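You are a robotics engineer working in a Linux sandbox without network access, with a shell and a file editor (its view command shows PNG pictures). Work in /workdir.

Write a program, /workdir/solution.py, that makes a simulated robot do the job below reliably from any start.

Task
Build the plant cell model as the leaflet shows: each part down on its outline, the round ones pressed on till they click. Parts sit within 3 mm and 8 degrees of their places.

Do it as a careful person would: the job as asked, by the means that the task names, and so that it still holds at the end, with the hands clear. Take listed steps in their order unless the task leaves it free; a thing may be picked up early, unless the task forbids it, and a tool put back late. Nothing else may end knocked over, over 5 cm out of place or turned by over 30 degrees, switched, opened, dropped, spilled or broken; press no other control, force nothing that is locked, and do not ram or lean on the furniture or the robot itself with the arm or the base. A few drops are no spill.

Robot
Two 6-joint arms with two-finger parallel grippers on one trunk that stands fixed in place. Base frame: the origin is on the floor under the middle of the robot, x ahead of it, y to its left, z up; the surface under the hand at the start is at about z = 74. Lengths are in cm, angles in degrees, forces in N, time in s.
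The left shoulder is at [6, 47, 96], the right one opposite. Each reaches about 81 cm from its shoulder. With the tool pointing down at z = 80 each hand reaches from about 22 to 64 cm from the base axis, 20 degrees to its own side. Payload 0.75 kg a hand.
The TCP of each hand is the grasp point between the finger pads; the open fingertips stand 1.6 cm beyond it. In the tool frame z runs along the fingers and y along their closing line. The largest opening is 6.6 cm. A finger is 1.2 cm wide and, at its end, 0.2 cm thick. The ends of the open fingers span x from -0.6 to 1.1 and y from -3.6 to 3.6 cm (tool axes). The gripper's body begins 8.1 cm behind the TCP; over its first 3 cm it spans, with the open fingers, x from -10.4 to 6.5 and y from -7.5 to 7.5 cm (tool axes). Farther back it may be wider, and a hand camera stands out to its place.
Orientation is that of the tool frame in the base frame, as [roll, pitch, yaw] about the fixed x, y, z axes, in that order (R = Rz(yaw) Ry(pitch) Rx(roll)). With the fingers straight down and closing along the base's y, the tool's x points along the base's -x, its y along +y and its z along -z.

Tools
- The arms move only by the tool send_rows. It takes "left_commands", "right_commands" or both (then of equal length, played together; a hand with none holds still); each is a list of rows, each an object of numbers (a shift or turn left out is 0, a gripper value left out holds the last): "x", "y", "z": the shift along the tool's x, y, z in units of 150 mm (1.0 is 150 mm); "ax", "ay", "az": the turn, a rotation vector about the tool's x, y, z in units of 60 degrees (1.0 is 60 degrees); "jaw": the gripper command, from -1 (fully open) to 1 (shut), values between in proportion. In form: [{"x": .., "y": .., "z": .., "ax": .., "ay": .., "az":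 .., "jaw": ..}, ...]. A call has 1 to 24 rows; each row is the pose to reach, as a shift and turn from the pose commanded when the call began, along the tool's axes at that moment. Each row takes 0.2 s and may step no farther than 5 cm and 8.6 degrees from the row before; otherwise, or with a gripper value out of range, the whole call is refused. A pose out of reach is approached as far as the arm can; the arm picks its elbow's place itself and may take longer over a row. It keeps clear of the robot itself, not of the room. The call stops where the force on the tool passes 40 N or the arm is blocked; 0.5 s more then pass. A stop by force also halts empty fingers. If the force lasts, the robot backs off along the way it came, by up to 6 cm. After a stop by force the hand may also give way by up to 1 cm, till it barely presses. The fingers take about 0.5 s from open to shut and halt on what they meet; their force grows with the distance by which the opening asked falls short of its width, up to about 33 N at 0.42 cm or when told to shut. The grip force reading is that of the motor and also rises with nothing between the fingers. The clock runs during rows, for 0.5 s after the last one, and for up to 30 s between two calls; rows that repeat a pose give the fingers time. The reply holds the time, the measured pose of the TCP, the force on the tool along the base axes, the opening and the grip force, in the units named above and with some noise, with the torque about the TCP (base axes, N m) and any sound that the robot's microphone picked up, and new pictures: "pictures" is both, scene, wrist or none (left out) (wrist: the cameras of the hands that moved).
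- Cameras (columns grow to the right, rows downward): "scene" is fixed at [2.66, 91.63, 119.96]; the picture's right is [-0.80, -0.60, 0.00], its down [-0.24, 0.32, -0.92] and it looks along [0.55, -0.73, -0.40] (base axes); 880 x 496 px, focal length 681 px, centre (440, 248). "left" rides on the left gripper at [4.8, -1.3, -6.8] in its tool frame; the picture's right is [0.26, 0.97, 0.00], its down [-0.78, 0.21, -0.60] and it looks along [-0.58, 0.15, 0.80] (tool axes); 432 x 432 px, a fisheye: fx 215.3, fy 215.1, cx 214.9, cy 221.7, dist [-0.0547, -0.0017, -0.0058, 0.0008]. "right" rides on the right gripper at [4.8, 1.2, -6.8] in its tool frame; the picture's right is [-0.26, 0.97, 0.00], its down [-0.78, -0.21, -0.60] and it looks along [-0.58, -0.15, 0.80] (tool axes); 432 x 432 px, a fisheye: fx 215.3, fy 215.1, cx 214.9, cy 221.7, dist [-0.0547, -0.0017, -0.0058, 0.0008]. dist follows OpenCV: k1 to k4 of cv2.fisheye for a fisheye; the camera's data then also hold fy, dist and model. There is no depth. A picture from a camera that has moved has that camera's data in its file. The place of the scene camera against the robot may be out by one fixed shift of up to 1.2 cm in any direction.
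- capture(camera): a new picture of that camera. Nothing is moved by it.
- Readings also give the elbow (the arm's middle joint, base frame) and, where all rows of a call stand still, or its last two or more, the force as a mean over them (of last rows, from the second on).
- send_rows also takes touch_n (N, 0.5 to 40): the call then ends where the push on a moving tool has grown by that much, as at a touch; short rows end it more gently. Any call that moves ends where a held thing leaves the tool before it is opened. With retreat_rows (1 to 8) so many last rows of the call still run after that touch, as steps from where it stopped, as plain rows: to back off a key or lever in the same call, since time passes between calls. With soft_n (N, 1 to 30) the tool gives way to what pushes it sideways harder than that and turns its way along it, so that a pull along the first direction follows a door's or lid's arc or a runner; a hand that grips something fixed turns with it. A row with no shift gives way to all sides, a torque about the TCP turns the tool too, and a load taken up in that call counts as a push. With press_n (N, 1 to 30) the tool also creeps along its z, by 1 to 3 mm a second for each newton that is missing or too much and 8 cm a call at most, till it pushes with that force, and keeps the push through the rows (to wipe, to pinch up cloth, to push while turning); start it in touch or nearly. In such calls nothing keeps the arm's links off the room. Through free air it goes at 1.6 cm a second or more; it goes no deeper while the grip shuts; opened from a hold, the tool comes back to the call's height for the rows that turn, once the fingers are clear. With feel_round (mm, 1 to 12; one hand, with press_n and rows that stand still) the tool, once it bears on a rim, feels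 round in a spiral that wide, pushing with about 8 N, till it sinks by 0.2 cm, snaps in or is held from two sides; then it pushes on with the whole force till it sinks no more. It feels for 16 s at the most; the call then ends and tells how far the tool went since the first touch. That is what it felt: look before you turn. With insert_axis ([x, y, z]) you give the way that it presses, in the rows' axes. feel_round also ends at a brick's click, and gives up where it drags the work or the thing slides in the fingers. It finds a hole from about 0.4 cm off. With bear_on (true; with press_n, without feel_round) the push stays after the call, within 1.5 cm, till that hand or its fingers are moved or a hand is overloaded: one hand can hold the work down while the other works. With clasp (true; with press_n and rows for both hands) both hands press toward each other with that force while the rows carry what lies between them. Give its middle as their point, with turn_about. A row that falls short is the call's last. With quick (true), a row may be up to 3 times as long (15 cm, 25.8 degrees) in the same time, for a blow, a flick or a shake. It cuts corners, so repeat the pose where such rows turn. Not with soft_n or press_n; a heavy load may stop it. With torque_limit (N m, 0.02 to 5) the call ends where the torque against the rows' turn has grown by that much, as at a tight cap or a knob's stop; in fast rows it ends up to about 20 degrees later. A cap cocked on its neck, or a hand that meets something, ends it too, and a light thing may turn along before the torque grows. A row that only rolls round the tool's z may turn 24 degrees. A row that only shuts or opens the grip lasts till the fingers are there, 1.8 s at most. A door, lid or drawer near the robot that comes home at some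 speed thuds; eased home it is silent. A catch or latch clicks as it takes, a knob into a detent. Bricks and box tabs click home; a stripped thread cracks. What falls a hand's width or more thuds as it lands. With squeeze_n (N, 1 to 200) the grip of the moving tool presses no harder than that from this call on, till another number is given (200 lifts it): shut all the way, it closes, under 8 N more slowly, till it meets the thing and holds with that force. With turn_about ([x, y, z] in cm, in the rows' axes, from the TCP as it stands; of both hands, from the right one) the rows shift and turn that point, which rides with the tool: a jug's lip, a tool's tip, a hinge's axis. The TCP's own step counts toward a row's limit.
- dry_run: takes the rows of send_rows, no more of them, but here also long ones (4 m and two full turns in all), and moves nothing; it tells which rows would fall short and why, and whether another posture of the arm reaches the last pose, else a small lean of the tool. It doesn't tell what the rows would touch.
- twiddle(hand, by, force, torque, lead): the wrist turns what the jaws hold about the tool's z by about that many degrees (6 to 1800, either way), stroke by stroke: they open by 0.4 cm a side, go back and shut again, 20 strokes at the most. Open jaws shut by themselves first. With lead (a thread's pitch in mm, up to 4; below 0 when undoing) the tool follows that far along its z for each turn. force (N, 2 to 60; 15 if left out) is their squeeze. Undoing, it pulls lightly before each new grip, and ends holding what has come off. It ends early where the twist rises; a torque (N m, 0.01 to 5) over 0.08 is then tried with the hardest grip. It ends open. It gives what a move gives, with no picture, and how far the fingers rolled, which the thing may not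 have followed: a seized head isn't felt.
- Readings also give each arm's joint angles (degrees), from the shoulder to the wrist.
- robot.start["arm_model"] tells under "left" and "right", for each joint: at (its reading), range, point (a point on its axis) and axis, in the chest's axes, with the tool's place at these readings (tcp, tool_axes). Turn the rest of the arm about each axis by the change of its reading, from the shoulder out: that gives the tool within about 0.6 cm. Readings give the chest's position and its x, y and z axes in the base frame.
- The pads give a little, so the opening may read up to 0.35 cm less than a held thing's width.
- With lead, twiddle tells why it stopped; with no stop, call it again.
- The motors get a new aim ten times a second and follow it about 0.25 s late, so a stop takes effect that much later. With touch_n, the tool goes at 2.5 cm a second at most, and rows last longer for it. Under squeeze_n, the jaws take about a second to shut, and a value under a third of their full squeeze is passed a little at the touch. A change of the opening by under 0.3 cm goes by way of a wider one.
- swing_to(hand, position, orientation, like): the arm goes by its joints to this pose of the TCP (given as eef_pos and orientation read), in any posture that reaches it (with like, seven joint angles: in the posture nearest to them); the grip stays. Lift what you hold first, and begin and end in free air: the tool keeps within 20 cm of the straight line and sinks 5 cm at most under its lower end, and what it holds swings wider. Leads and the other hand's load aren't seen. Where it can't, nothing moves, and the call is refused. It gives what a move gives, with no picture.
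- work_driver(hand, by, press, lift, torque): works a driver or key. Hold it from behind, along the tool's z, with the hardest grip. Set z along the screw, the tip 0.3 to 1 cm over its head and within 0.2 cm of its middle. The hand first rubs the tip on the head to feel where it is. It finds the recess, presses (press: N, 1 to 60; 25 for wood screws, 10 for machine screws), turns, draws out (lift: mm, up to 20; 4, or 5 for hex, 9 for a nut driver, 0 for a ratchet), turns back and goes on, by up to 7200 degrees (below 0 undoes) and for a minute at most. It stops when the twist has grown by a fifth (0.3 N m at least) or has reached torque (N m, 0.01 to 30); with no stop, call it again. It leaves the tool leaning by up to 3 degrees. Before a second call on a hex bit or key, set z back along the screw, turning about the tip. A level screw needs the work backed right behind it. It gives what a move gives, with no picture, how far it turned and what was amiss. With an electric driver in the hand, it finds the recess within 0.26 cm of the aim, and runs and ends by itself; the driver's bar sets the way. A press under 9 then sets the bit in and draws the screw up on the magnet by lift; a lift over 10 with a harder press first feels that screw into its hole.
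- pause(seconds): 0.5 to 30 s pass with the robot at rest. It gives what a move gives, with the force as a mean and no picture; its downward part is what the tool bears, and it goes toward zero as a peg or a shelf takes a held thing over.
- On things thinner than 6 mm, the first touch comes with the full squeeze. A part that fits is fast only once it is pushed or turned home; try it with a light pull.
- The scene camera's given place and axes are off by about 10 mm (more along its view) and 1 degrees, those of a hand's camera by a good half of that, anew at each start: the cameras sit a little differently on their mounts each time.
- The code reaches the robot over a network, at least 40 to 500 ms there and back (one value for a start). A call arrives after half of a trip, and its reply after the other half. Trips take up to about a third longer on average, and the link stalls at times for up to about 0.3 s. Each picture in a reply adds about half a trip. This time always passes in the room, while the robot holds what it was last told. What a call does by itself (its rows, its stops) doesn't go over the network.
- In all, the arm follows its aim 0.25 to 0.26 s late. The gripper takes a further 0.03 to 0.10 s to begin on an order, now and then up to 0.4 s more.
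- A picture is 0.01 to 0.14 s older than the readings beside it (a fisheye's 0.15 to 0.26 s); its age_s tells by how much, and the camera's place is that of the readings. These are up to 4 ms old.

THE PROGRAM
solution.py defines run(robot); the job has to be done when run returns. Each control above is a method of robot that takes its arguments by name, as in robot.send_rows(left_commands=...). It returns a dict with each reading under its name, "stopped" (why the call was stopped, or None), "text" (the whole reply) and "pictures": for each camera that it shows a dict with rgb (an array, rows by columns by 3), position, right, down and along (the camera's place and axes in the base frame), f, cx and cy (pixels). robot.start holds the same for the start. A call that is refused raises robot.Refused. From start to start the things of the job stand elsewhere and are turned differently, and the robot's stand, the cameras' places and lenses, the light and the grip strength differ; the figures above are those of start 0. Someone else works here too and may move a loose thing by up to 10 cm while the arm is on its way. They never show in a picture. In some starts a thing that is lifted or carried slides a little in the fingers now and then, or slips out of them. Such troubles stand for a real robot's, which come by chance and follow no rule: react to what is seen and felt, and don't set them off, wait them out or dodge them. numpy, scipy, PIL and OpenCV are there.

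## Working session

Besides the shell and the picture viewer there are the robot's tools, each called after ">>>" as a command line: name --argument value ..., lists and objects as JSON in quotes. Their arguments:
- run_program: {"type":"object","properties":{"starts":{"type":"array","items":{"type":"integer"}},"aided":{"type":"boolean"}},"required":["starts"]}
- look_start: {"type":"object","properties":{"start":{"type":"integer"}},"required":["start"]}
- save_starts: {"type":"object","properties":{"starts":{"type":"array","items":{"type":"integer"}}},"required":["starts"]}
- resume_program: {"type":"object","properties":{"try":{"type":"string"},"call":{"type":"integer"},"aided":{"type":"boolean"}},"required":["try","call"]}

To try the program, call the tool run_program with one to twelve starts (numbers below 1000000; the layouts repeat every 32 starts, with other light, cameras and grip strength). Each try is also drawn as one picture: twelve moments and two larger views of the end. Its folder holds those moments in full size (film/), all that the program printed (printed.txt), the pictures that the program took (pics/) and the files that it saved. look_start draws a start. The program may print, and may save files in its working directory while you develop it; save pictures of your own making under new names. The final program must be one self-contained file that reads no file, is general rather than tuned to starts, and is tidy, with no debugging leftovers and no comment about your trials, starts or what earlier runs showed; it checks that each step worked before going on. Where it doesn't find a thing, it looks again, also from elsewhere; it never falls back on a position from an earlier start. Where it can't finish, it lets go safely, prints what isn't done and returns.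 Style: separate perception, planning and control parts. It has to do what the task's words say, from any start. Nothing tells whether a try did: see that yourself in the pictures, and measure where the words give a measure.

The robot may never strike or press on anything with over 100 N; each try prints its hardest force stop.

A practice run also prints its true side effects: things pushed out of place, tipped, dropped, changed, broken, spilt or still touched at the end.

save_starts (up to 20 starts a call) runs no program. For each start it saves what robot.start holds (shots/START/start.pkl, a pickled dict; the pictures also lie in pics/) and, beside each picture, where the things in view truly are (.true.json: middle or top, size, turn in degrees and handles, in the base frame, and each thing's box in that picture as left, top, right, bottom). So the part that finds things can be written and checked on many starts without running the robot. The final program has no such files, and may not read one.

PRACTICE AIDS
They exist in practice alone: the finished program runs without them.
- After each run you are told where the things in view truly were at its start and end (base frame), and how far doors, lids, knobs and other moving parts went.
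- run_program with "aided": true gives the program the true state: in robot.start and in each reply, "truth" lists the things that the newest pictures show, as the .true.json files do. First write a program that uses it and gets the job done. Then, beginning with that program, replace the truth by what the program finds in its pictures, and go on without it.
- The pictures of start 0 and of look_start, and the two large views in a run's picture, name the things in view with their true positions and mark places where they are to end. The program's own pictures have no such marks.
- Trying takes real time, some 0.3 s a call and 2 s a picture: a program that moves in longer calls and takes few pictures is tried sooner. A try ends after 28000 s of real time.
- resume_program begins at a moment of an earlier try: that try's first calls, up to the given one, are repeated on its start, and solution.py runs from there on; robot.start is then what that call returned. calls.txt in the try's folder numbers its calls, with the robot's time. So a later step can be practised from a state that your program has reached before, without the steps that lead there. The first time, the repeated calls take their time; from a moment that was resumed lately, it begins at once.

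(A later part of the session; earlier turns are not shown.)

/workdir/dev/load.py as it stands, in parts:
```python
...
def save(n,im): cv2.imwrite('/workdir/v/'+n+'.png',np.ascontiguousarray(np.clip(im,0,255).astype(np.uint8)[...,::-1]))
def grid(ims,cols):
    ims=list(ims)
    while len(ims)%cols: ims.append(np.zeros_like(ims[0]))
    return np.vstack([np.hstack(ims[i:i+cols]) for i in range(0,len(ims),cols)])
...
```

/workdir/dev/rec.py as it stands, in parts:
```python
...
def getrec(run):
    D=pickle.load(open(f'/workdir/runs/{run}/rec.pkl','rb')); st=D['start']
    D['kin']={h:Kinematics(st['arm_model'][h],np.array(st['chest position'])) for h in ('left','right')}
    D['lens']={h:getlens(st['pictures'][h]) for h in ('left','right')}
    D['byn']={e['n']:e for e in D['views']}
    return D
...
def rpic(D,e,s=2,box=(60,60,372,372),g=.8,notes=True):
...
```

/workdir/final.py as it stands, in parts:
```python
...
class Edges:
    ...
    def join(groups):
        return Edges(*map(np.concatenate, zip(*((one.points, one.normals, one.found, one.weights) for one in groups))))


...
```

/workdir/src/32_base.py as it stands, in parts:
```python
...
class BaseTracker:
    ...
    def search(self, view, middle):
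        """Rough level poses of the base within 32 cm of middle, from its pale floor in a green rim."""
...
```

```bash
cd /workdir; cat > dev/l1.py <<'EOF'
import sys,re
for run in sys.argv[1:]:
    L=open(f'/workdir/runs/{run}/log.txt').read().split('\n'); print('==',run)
    num=lambda l:' '.join(re.search(r'\[(.*?)\]',l).group(1).split()[:3])
    out=[]
    for i,l in enumerate(L):
        w=l[10:].split()
        if not w: continue
        if w[0]=='FIT': fit=' '.join(w[1:]); out.append(f'\n{l[:4]} {fit}:')
        elif w[0]=='sight': sight=num(l)
        elif w[0]=='down': out.append(f'| {sight} > {num(l)}')
        elif w[0]=='push': out.append('P'+num(l).split()[2])
        elif w[0]=='FEEL': out.append('F'+num(l).split()[2])
        elif w[0]=='WIGGLE': out.append('W'+num(l).split()[2])
        elif w[0]=='press': out.append('p'+w[1])
        elif w[0]=='OK': out.append('OK')
        elif w[0]=='SETBACK': out.append('SB:'+' '.join(w[-3:]))
        elif w[0]=='!': out.append(w[-1] if w[-1] in('snap','pop') else '!' if 'limit' in l else '!LEFT' if 'left the' in l else '')
    print(*out)
EOF
python3 dev/l1.py 009_start4 009_start12 009_start6; python3 dev/l1.py 009_start2 | tail -n 9
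```

```text
== 009_start4

  73 0 h58 t10: | 0.03 -0.02 1.18 > -0.05 -0.18 0.38 P0.35 snap p6 OK 
  98 1 h178 t0: | 0.23 0.06 1.17 > 0.43 0.15 0.94 P0.49 W0.48 snap W-0.16 SB:on its outline SB:round the vesicle SB:vesicle didn't hold 
 143 1 h-3 t22: | 0.05 0.18 1.74 > -0.32 -0.08 1.6 P1.62 W1.58 W1.57 W1.56 | -0.38 -0.07 1.63 > -0.44 -0.15 1.6 P1.6 W1.59 W1.58 W1.58 | 0.05 -0.13 1.72 > -0.39 -0.18 1.62 P1.5 W1.49 W1.49 W1.49 | 0.62 -0.09 0.22 > -0.06 0.11 0.06 P-0.01 p6 p12 p18 OK SB:where it was SB:round the vesicle SB:round the vesicle SB:round the vesicle SB:round the vesicle SB:round the vesicle SB:where it was SB:vesicle was found
== 009_start12

  61 0 h-46 t10: | -0.28 -0.13 0.93 > -0.15 -0.28 0.84 P0.81 F0.01 snap p6 OK 
  86 1 h-151 t0: | 0.38 0.13 1.1 > 0.24 0.22 0.85 P0.68 W0.69 W0.69 W0.69 | 0.01 -0.23 1.15 > 0.04 -0.04 0.37 P0.18 snap p6 pop | -0.01 -0.19 1.04 > -0.09 -0. 0.39 snap P0.25 SB:on its outline pop 
 124 1 h-16 t0: | -0.01 -0.32 1.1 > 0.24 -0.38 0.74 P0.7 W0.31 p6 snap p12 pop | -0.06 -0.05 0.86 > 0.15 -0.14 0.92 P0.9 W0.43 W0.4 snap p6 pop | 0.03 -0.01 1.21 > 0.21 -0.16 1. P0.97 W0.99 W0.95 W0.95 | -0.08 -0.03 1.25 > -0.11 -0.02 0.39 snap P0.3 SB:on its outline 
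 167 1 h59 t0: pop | 0.06 0.12 1.12 > 0.42 0.24 0.81 P0.77 W0.8 W0.78 W0.76 | 0.04 0.07 1.22 > -0.01 -0.02 0.29 snap P0.11 SB:on its outline 
 198 1 h-136 t0: pop | -0.21 -0.16 1.06 > -0.45 -0.09 0.79 P0.74 W0.79 W0.74 W0.75 | 0.14 0.01 1.09 > 0.01 -0.02 0.34 snap P0.13 pop SB:on its outline SB:vesicle didn't hold 
 242 1 h-31 t0: | 0.16 -0.3 1.07 > 0.23 -0.16 0.59 P0.51 W0.5 W0.5 W0.5 | -0.04 0.02 1.27 > -0.02 -0.07 0.37 P0.21 p6 snap p12 SB:on its outline 
 273 1 h-92 t0: pop | 0.09 -0.38 1.15 > -0.08 -0.14 0.5 P0.4 p6 snap p12 pop | 0. 0.04 0.97 > -0. 0.19 0.81 P0.77 snap W0.14 SB:on its outline 
 305 1 h-31 t0: pop | -0.33 0.17 1.15 > -0.41 0.22 0.89 P0.86 W0.91 W0.9 W0.85 | -0.09 0.06 1.2 > 0.08 -0.06 0.42 snap P0.3 SB:on its outline
== 009_start6
SB:where it was SB:where it was SB:where it was 
 103 0 h87 t0: | -0.29 0.2 0.97 > -0.18 0.1 0.47 P0.39 snap p6 OK 
 125 1 h147 t0: | -0.17 0.33 0.97 > -0.18 0.15 0.7 P0.7 snap F0.04 SB:on its outline 
 151 1 h-3 t0: pop | -0.08 -0.37 1.23 > -0.09 -0.3 0.65 P0.62 snap F-0.05 SB:on its outline 
 175 1 h-48 t0: pop | 0.19 -0.12 1.15 > 0.35 -0.05 0.65 P0.63 snap F-0.2 SB:on its outline 
 202 1 h72 t0: pop | -0.35 0.1 1.03 > -0.31 -0.04 0.64 P0.61 snap F-0.11 SB:on its outline SB:vesicle didn't hold pop 
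 238 1 h86 t0: | -0.13 -0.27 0.99 > -0.14 -0.31 0.51 P0.49  F-0.25 p6 p12 p18 | -0.17 0.15 1.14 > -0.16 0.03 0.38 P0.21 p6 p12 p18 | -0.03 0. 1.17 > -0.22 0.09 0.27 P0.15 p6 p12 p18 | -0.1 0.02 1.28 > -0.14 0.07 0.32 P0.23 p6 p12 p18 OK 
 293 2 h-64 t25: | 0.32 0.02 1.09 > 0.5 0.06 0.87 P0.65 W0.65 W0.64 W0.63 | 0.13 -0.05 1.09 > -0.02 -0.02 0.3 snap P-0.02 SB:on its outline SB:where it was 
 328 2 h9 t0: pop | -0.19 0.09 1.05 > -0.43 0.16 0.67 P0.65 W0.62 W0.08 snap p6 SB:on its outline SB:where it was pop 
 356 2 h101 t0: | 0.17 0.17 1.21 > 0.16 0.22 0.66 P0.63 W0.67 W0.67 W0.63 | 0.06 0.1 1.15 > -0.1 0.05 0.12 snap P0.03 OK SB:where it was 
 390 3 h86 t10: | 0.16 -0.36 1.05 > 0.1 -0.31 0.68 P0.68  F-0.07 OK SB:where it was 
 433 4 h78 t10: | 0.36 -0.34 1.19 > 0.25 -0.18 0.77 P0.77 W0.75 W0.75 W0.77 | 0.02 0.03 1.21 > 0.03 -0.04 0.35 P0.24 OK SB:the golgi body SB:the golgi body SB:the golgi body SB:the golgi body SB:the golgi body SB:the golgi body SB:the golgi body SB:the golgi body
 354 7 h-65 t20: | -0.23 0.09 0.89 > -0.29 -0.15 0.62 P0.58 W0.58 W0.58 W0.58 | -0.1 0.15 0.88 > 0.02 -0.12 0.43 P0.28 OK SB:mitochondrion didn't hold SB:where it was SB:where it was 
 411 8 h-7 t0: | 0.02 0.32 1.03 > 0.11 0.2 0.76 P0.75 F0.38 OK 
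 433 9 h13 t10: | 0.06 0.32 0.87 > 0.25 0.34 0.7 P0.71 W0.7 W0.03 OK 
 453 10 h170 t0: | -0.37 0.08 1.08 > -0.38 0.25 0.68 P0.67 F0.42 | -0.1 0.13 1.06 > -0.07 0.07 0.59 P0.58  F-0.06 OK 
 491 11 h-84 t0: | 0.19 -0.29 1.3 > 0.18 -0.35 0.86 P0.64 W0.66 W0.65 W0.66 | 0.06 -0.17 1.23 > 0.04 -0.18 0.67 P0.66 W0.67 W0.65 W0.65 | -0.29 -0.27 1.37 > -0.14 -0.22 0.68 P0.66 W0.65 W0.66 W0.64 | -0.1 -0.18 1.25 > -0.12 -0.27 0.66 P0.65 W0.67 W0.67 W0.68 SB:on its outline 
 541 11 h-83 t0: | -0.21 0.36 1.06 > -0.19 0.35 0.72 P0.7 W0.71 W0.68 W0.68 | -0.12 0.06 1.07 > 0. -0.02 0.3 P0.07 OK 
 572 12 h-51 t20: | 0.61 0.12 0.94 > 0.56 0.02 0.7 P0.66 snap F-0.07 OK 
 595 13 h-53 t15: | -0.26 -0.09 1.28 > -0.22 -0.01 0.69 P0.63 W0.65 W0.63 W0.63 | 0.01 -0.01 1.44 > -0. -0.04 0.11 snap P-0.01 OK 
 623 14 h6 t10: | -0.19 0.14 1.1 > -0.41 0.02 0.69 P0.68  F-0.06 OK
```

```bash
cd /workdir; tail -n 22 runs/009_start6/log.txt | head -9 | cut -c1-150; grep -n "SETBACK take the.*where" -B1 runs/009_start6/log.txt | cut -c1-150 | head -24; awk '$1>=88 && $1<=96' runs/009_start2/log.txt | cut -c1-150;  awk '$1>=104 && $1<=150' runs/009_start4/log.txt | cut -c1-150; cd dev; python3 - <<'EOF'
from rec import *
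ims=[]
for run,ns in (('009_start6',(452,455,56,386)),('009_start2',(381,383,385,96)),('009_start4',(112,115,140,143))):
    D=getrec(run)
    for n in ns: ims.append(rpic(D,min(D['views'],key=lambda e:abs(e['n']-n)),1.6,(95,70,335,310)))
save('r',grid(ims,4))
EOF
```

```text
 498  829 SETBACK take the fingers didn't get round the golgi body
 498  829 TAKE golgi body right (24.8,-37.4,74.08 y88 l0) h58 t20 skew -30 gap 5.6 cost 7.3
 503  837     stand _surround [ 0.    0.06  0.09 -0.04] 0.89 (24.8,-37.4,74.07 y88 l0) TRUE [24.6, -37.4] z74.0 y88 l0
 505  839     stand _surround [-0.03  0.   -0.   -0.16] 0.92 (24.8,-37.5,74.06 y88 l0) TRUE [24.6, -37.4] z74.0 y88 l0
 507  840     stand _surround [ 0.   -0.01  0.02  0.02] 0.86 (24.8,-37.5,74.09 y88 l0) TRUE [24.6, -37.4] z74.0 y88 l0
 509  843 SETBACK take the fingers didn't get round the golgi body
 509  843 TAKE golgi body right (24.8,-37.5,74.09 y88 l0) h-77 t10 skew 15 gap 5.0 cost 7.8
 515  854     stand _surround [-0.    0.   -0.   -0.45] 0.96 (24.8,-37.4,74.05 y88 l0) TRUE [24.6, -37.4] z74.0 y88 l0
 517  856     stand _surround [-0.    0.01 -0.    0.4 ] 0.97 (24.8,-37.4,74.05 y88 l0) TRUE [24.6, -37.4] z74.0 y88 l0
18-  55  140 TAKE mitochondrion right (30.5,-9.4,74.25 y121 l0) h121 t0 skew 0 gap 3.7 cost 3.0
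19:  57  146 SETBACK take the mitochondrion isn't where it was
--
26-  69  173 TAKE mitochondrion right (34.0,-24.6,74.24 y108 l0) h108 t0 skew 0 gap 3.7 cost 3.5
27:  71  178 SETBACK take the mitochondrion isn't where it was
--
228- 315  547 TAKE vesicle right (40.3,-10.6,76.25 y83 l0) h53 t0 skew -0 gap 3.6 cost 0.0
229: 318  556 SETBACK take the vesicle isn't where it was
--
251- 342  592 TAKE vesicle right (40.7,-23.3,76.26 y-0 l0) h90 t20 skew -0 gap 3.6 cost 11.4
252: 344  597 SETBACK take the vesicle isn't where it was
--
285- 378  638 TAKE yellow reticulum right (33.0,3.1,73.98 y13 l0) h28 t10 skew 15 gap 4.3 cost 1.1
286: 380  644 SETBACK take the yellow reticulum isn't where it was
--
312- 420  720 TAKE teal reticulum right (34.0,1.9,74.00 y-60 l0) h-60 t0 skew 0 gap 4.2 cost 0.1
313: 424  733 SETBACK take the teal reticulum isn't where it was
  88  215     inhand [ -0.47  -0.33   0.05 -15.59  23.94   0.27] 0.91
  88  215     sight [ -0.82  -0.52   1.21 -15.66  23.97   0.54] 366 0.89
  90  217     inhand [ 0.05 -0.02  0.    0.02 -0.1  -0.  ] 0.91
  90  217     sight [ 0.32  0.93  1.16 -1.94  2.69 -0.28] 332 0.86
  91  220     down [0.22 1.07 0.39] [-16.2, 21.1, 3.0]
  92  222     push [-0.05  1.01  0.15] [9.8, -10.8, 19.2]
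  93  223     press 6 [-0.03  0.96  0.13] [6.0, -5.7, 25.1]
  94  224     press 12 [-0.06  0.95  0.07] [5.6, -2.8, 34.7]
  95  226    ! send_rows stopped in row 2 (left hand): the force on the tool passed its limit at 50 N (the readings are from after the stop); the comm
  95  226     press 18 [-0.04  0.89  0.31] [-13.8, 17.9, 1.1]
  96  226     inhand [ 0.02  0.02 -0.   -0.06 -0.06 -0.  ] 0.77
  96  226     sight [-0.07  0.97  0.34 -3.19  8.67  1.36] 352 0.88
 104  246     push [0.28 0.14 0.49] [3.1, -5.8, 6.8]
 105  248     WIGGLE 0.15 [0.27 0.12 0.48] [10.2, -17.8, 5.8]
 106  251    ! send_rows  snap
 106  251     WIGGLE 0.28 [-0.01 -0.02 -0.16] [7.6, -14.5, 0.5]
 107  251     inhand [-0.06  0.32  0.2  12.37  0.77  0.18] 0.89
 107  251     sight [-0.04  0.28  0.08 12.21  1.93  0.06] 292 0.83
 110  256     stand _check_sl [-0.09  0.29  0.58  0.82] 0.73 (31.1,-4.1,76.48 y-91 l0) TRUE [30.9, -4.1] z76.0 y99 l0 slot[-0.03  0.04] 10
 110  256 SETBACK _move_part the vesicle doesn't sit on its outline
 110  256 TAKE vesicle right (65.3,-22.1,74.13 y-8 l0) h7 t25 skew 0 gap 3.6 cost 1.6
 116  274     stand _surround [ 0.02  0.02  0.09 -0.  ] 1.00 (65.3,-22.5,74.12 y-8 l0) TRUE [65.5, -22.0] z74.0 y92 l0
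 118  276     stand _surround [ 0.   -0.01 -0.04 -0.06] 1.00 (65.3,-22.5,74.08 y-8 l0) TRUE [65.5, -22.0] z74.0 y92 l0
 120  278     stand _surround [-0.03  0.01  0.03 -0.08] 1.00 (65.3,-22.5,74.11 y-8 l0) TRUE [65.5, -22.0] z74.0 y92 l0
 122  282 SETBACK take the fingers didn't get round the vesicle
 122  282 TAKE vesicle right (65.3,-22.5,74.11 y-8 l0) h-143 t20 skew 0 gap 3.6 cost 2.2
 127  292     stand _surround [ 0.03 -0.05  0.12 -0.09] 0.94 (65.2,-22.4,74.00 y-8 l0) TRUE [65.5, -22.0] z74.0 y92 l0
 129  294     stand _surround [ 0.04 -0.03  0.08  0.06] 0.86 (65.2,-22.4,74.08 y-8 l0) TRUE [65.5, -22.0] z74.0 y92 l0
 131  297     stand _surround [-0.01  0.02  0.01 -0.02] 0.88 (65.2,-22.4,74.09 y-8 l0) TRUE [65.5, -22.0] z74.0 y92 l0
 133  300     stand _close_on [ 0.07 -0.01  0.34 -0.07] 0.97 (65.3,-22.5,74.43 y-8 l0) TRUE [65.5, -22.0] z74.0 y92 l0
 135  304 SETBACK take the grip on the vesicle didn't hold
 135  304 TAKE vesicle right (65.3,-22.5,74.43 y-8 l0) h172 t20 skew 0 gap 3.6 cost 3.1
 140  318     stand _surround [-0.01 -0.03  0.28 -0.13] 0.89 (65.3,-22.5,74.28 y-8 l0) TRUE [65.5, -22.0] z74.0 y92 l0
 142  322     stand _close_on [-0.03 -0.06 -0.21  0.51] 0.69 (65.2,-22.5,74.07 y-8 l0) TRUE [65.6, -22.1] z74.0 y94 l3
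 143  323   held [-0.35  0.07  2.22] gap 1.5
 143  323 FIT 1 h-3 t22
 146  333     inhand [ 0.03  0.04  0.02 -0.03  0.14  0.  ] 0.92
 146  333     sight [ 0.31  0.19  2.86 -2.14  1.73  0.02] 369 0.94
 148  336     inhand [ 0.   -0.    0.02 -0.01  0.04  0.  ] 0.83
 148  336     sight [ 0.16  0.27  1.71 -2.81  1.83 -0.13] 369 0.93
 150  338     inhand [ 0.   -0.01  0.02 -0.01 -0.05  0.01] 0.89
 150  338     sight [ 0.05  0.18  1.74 -2.75  1.86 -0.27] 367 0.93
```

View /workdir/v/r.png

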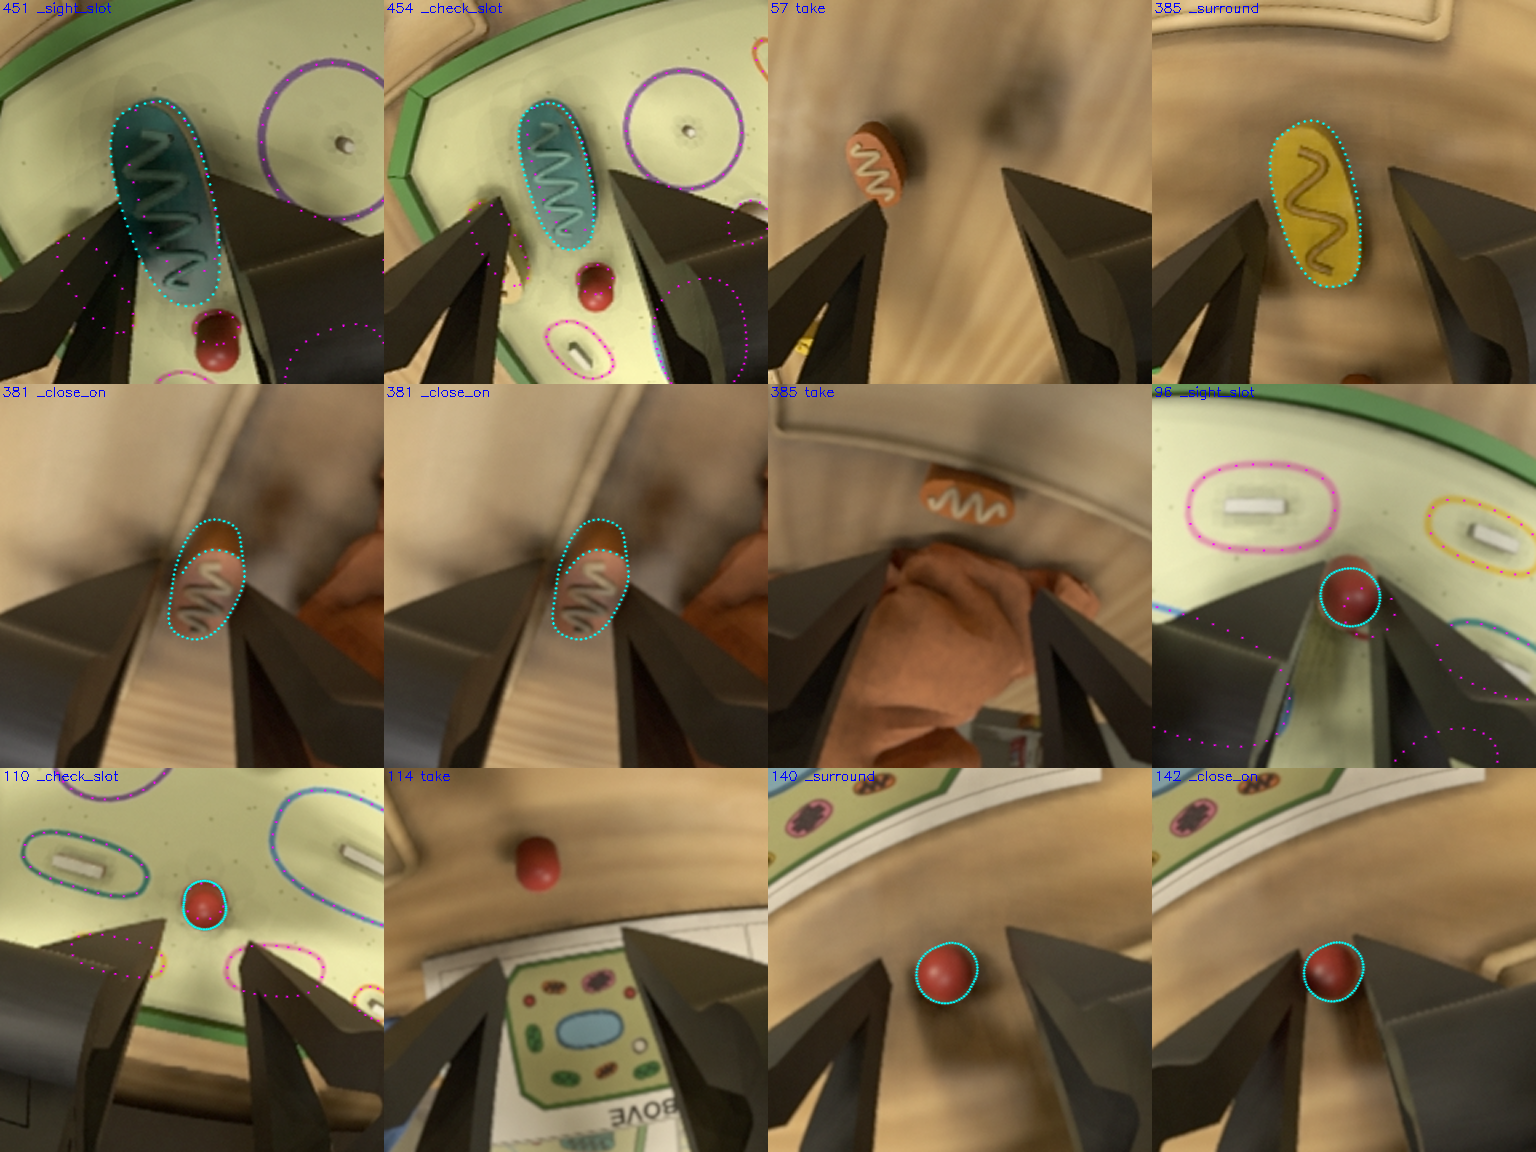

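```bash
cd /workdir && wc -l src/*.py && cat src/00_head.py src/10_kit.py src/20_geom.py
```

```text
   12 src/00_head.py
   88 src/10_kit.py
  137 src/20_geom.py
  215 src/30_view.py
  135 src/32_base.py
  114 src/34_part.py
  161 src/36_find.py
   76 src/38_terrain.py
   61 src/40_bench.py
  137 src/50_kin.py
  321 src/60_plan.py
  147 src/70_arm.py
  314 src/80_skills.py
   69 src/90_main.py
 1987 total
"""Builds the plant cell model. Lengths are in cm, angles in degrees, forces in N."""
import itertools
from dataclasses import dataclass, field, replace
from functools import cached_property

import cv2
import numpy as np
from scipy.ndimage import gaussian_filter1d, uniform_filter1d
from scipy.optimize import least_squares, linear_sum_assignment
from scipy.spatial.transform import Rotation


# ======================================================================
# The kit, as the leaflet shows it
# ======================================================================

@dataclass(frozen=True)
class Kind:
    """A kind of part. Its tint (redness and blueness against wood) runs from deep to pale with the glare on it."""
    name: str
    length: float
    width: float
    height: float
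    dome: float
    ink: tuple
    deep: tuple
    pale: tuple
    brightness: tuple = (-1.6, 1.0)
    plate: tuple = ()

    @property
    def round(self):
        return self.length == self.width

    @property
    def tint(self):
        return np.r_[np.add(self.deep, self.pale) / 2, 0.12 * sum(self.brightness) * (self.dome > 0)]

    @property
    def grip_height(self):
        """How far above the part's foot the fingertips should stay."""
        return 0.45 if self.dome else 0.8 if self.plate else 0.65

    @property
    def power(self):
        return 2.0 if self.round else 2.55


STARCH = Kind("starch grain", 2.2, 2.2, 2.04, 1.05, (225, 222, 195), (-0.1, 0.15), (-0.17, 0.28), (-0.4, 1.0))
VESICLE = Kind("vesicle", 1.6, 1.6, 1.84, 0.73, (175, 55, 40), (0.82, 0.12), (0.64, -0.06))
YELLOW = Kind("yellow reticulum", 4.4, 1.9, 1.73, 0, (220, 185, 55), (0.06, -1.1), (-0.02, -0.28))
TEAL = Kind("teal reticulum", 5.7, 2.2, 1.79, 0, (45, 120, 110), (-0.85, 0.26), (-0.52, 0.27))
GOLGI = Kind("golgi body", 4.7, 2.7, 1.8, 0, (210, 115, 130), (0.33, 0.43), (0.13, 0.44))
MITO = Kind("mitochondrion", 3.3, 1.7, 1.72, 0, (215, 125, 45), (0.42, -0.62), (0.07, 0.04))
CHLORO = Kind("chloroplast", 4.0, 2.1, 1.72, 0, (70, 135, 50), (-0.8, -0.45), (-0.48, 0.04))
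NUCLEUS = Kind("nucleus", 5.0, 5.0, 2.2, 0, (110, 65, 125), (0.12, 0.75), (-0.04, 0.57), plate=(0.47, 0.3))
NUCLEOLUS = Kind("nucleolus", 1.8, 1.8, 1.76, 0.82, (30, 25, 35), (0.02, 0.16), (-0.05, 0.37), (-2.5, -0.6))
VACUOLE = Kind("vacuole", 9.6, 5.2, 2.57, 0, (85, 140, 180), (-0.62, 0.56), (-0.42, 0.45), plate=(0.46, 0.15))
KINDS = (STARCH, VESICLE, YELLOW, TEAL, GOLGI, MITO, CHLORO, NUCLEUS, NUCLEOLUS, VACUOLE)


@dataclass(frozen=True)
class Slot:
    """A part's place in the frame of the cell base's floor."""
    step: int
    kind: Kind
    x: float
    y: float
    yaw: float = 0.0
    z: float = 0.0

    @property
    def pose(self):
        return level_frame(self.x, self.y, self.z, self.yaw)


SLOTS = (
    Slot(2, STARCH, -3.6, 3.6), Slot(2, VESICLE, -3.4, -4.2), Slot(2, VESICLE, 11.0, -5.5),
    Slot(3, YELLOW, -6.6, -7.7), Slot(3, TEAL, -8.8, -3.6, -8),
    Slot(4, GOLGI, 0.8, -6.6, 10),
    Slot(5, MITO, -10.0, 7.2, 30), Slot(5, MITO, 1.8, 6.4, 20), Slot(5, MITO, 7.2, -6.8, -12),
    Slot(6, CHLORO, -4.2, 7.5, 8), Slot(6, CHLORO, 7.8, 6.6, -15), Slot(6, CHLORO, 11.3, 0.0, 90),
    Slot(7, NUCLEUS, -8.6, 1.8),
    Slot(8, NUCLEOLUS, -8.6, 1.8, z=NUCLEUS.height),
    Slot(9, VACUOLE, 3.2, 0.0),
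)

BASE_HALF = (15.0, 11.0)
BASE_CORNER = 3.05
RIM_WIDTH = 0.91
RIM_HEIGHT = 0.59
PEG_HEIGHT = 0.7
FLOOR_HEIGHT = 2.0
FLOOR_COLOUR = np.array([212.0, 210.0, 145.0])
TABLE_Z = 74.0
FLOOR_Z = TABLE_Z + FLOOR_HEIGHT
WIDEST_GAP = 6.6
GRIP_POINT = np.array([0.3, 0.0, 1.0])


# ======================================================================
# Geometry
# ======================================================================

def turn(vector):
    """Rotation matrix of a rotation vector in degrees."""
    return cv2.Rodrigues(np.radians(np.asarray(vector, float)))[0]


def turn_of(matrix):
    """Rotation vector, in degrees, of a rotation matrix."""
    return Rotation.from_matrix(matrix[:3, :3]).as_rotvec(degrees=True)


def frame(place=(0, 0, 0), axes=np.eye(3)):
    """A pose as a 4 x 4 matrix, or a stack of them."""
    pose = np.zeros(np.broadcast_shapes(np.shape(place)[:-1], np.shape(axes)[:-2]) + (4, 4))
    pose[..., :3, :3], pose[..., :3, 3], pose[..., 3, 3] = axes, place, 1
    return pose


def level_axes(yaw):
    c, s = np.cos(np.radians(yaw)), np.sin(np.radians(yaw))
    return np.stack([c, -s, 0 * c, s, c, 0 * c, 0 * c, 0 * c, 1 + 0 * c], -1).reshape(np.shape(yaw) + (3, 3))


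def level_frame(x, y, z, yaw):
    return frame((x, y, z), level_axes(yaw))


def levelled(pose, z):
    return level_frame(*pose[:2, 3], z, yaw_of(pose))


def twist(step):
    """Pose of six numbers: a shift and a rotation vector."""
    return frame(step[:3], turn(step[3:]))


def twist_of(pose):
    return np.r_[pose[:3, 3], turn_of(pose)]


def inverse(pose):
    axes = np.swapaxes(pose[..., :3, :3], -1, -2)
    return frame(-(axes @ pose[..., :3, 3:])[..., 0], axes)


def carry(pose, points):
    return np.asarray(points, float) @ pose[:3, :3].T + pose[:3, 3]


def shifted(pose, shift):
    return frame(pose[..., :3, 3] + shift, pose[..., :3, :3])


def raised(pose, height):
    return shifted(pose, (0, 0, height))


def apart(first, second):
    """The distance between two poses, seen from above."""
    return np.linalg.norm(first[..., :2, 3] - second[..., :2, 3], axis=-1)


def unit(vectors):
    return vectors / (np.linalg.norm(vectors, axis=-1, keepdims=True) + 1e-12)


def wrap(angle, period=360.0):
    return (angle + period / 2) % period - period / 2


def bearing(vector):
    return np.degrees(np.arctan2(vector[1], vector[0]))


def yaw_of(pose):
    return bearing(pose[:2, 0])


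def lean_of(pose):
    return np.degrees(np.arccos(np.clip(pose[..., 2, 2], -1, 1)))


def heading_vector(heading):
    return level_axes(heading)[..., 0]


def tool_axes(heading, tilt=0.0):
    """Fingers down, camera looking toward heading; a tilt points the fingers that way too."""
    c, s = np.cos(np.radians(tilt)), np.sin(np.radians(tilt))
    tilted = np.stack([-c, 0 * c, s, 0 * c, 1 + 0 * c, 0 * c, -s, 0 * c, -c], -1)
    return level_axes(heading) @ tilted.reshape(np.shape(tilt) + (3, 3))


def heading_of(tool):
    return np.degrees(np.arctan2(-tool[..., 0, 1], tool[..., 1, 1]))


def tilt_of(tool):
    return 180 - lean_of(tool)


def oval(half_length, half_width, power, count):
    """Evenly spaced points and unit tangents of a superellipse, counter-clockwise."""
    angle = np.linspace(0, 2 * np.pi, 720, endpoint=False)
    c, s = np.cos(angle), np.sin(angle)
    radius = (abs(c) ** power + abs(s) ** power) ** (-1 / power)
    points = np.c_[half_length * radius * c, half_width * radius * s, 0 * c]
    along = np.r_[0, np.cumsum(np.linalg.norm(np.diff(points, axis=0), axis=1))]
    index = np.searchsorted(along, np.linspace(0, along[-1], count, endpoint=False))
    return points[index], unit(points[(index + 1) % 720] - points[index - 1])


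def octagon(half_length, half_width, corner):
    a, b, c = half_length, half_width, corner
    return np.array([[a, b - c], [a - c, b], [c - a, b], [-a, b - c],
                     [-a, c - b], [c - a, -b], [a - c, -b], [a, c - b]])


def lattice(reach, step, axes):
    """Shifts on a grid spanned by the given axes."""
    steps = np.arange(-round(reach / step), round(reach / step) + 1) * step
    return np.stack(np.meshgrid(*[steps] * len(axes)), -1).reshape(-1, len(axes)) @ np.asarray(axes, float)


def base_corners(base):
    return carry(base, np.c_[octagon(*BASE_HALF, BASE_CORNER), np.zeros(8)])


def off_base(base, points):
    """How far outside the cell base's edge each point is, seen from above; below 0 within it."""
    x, y = np.moveaxis(abs(carry(inverse(base), points)[..., :2]) - BASE_HALF, -1, 0)
    return np.maximum(np.maximum(x, y), (x + y + BASE_CORNER) / np.sqrt(2))
```

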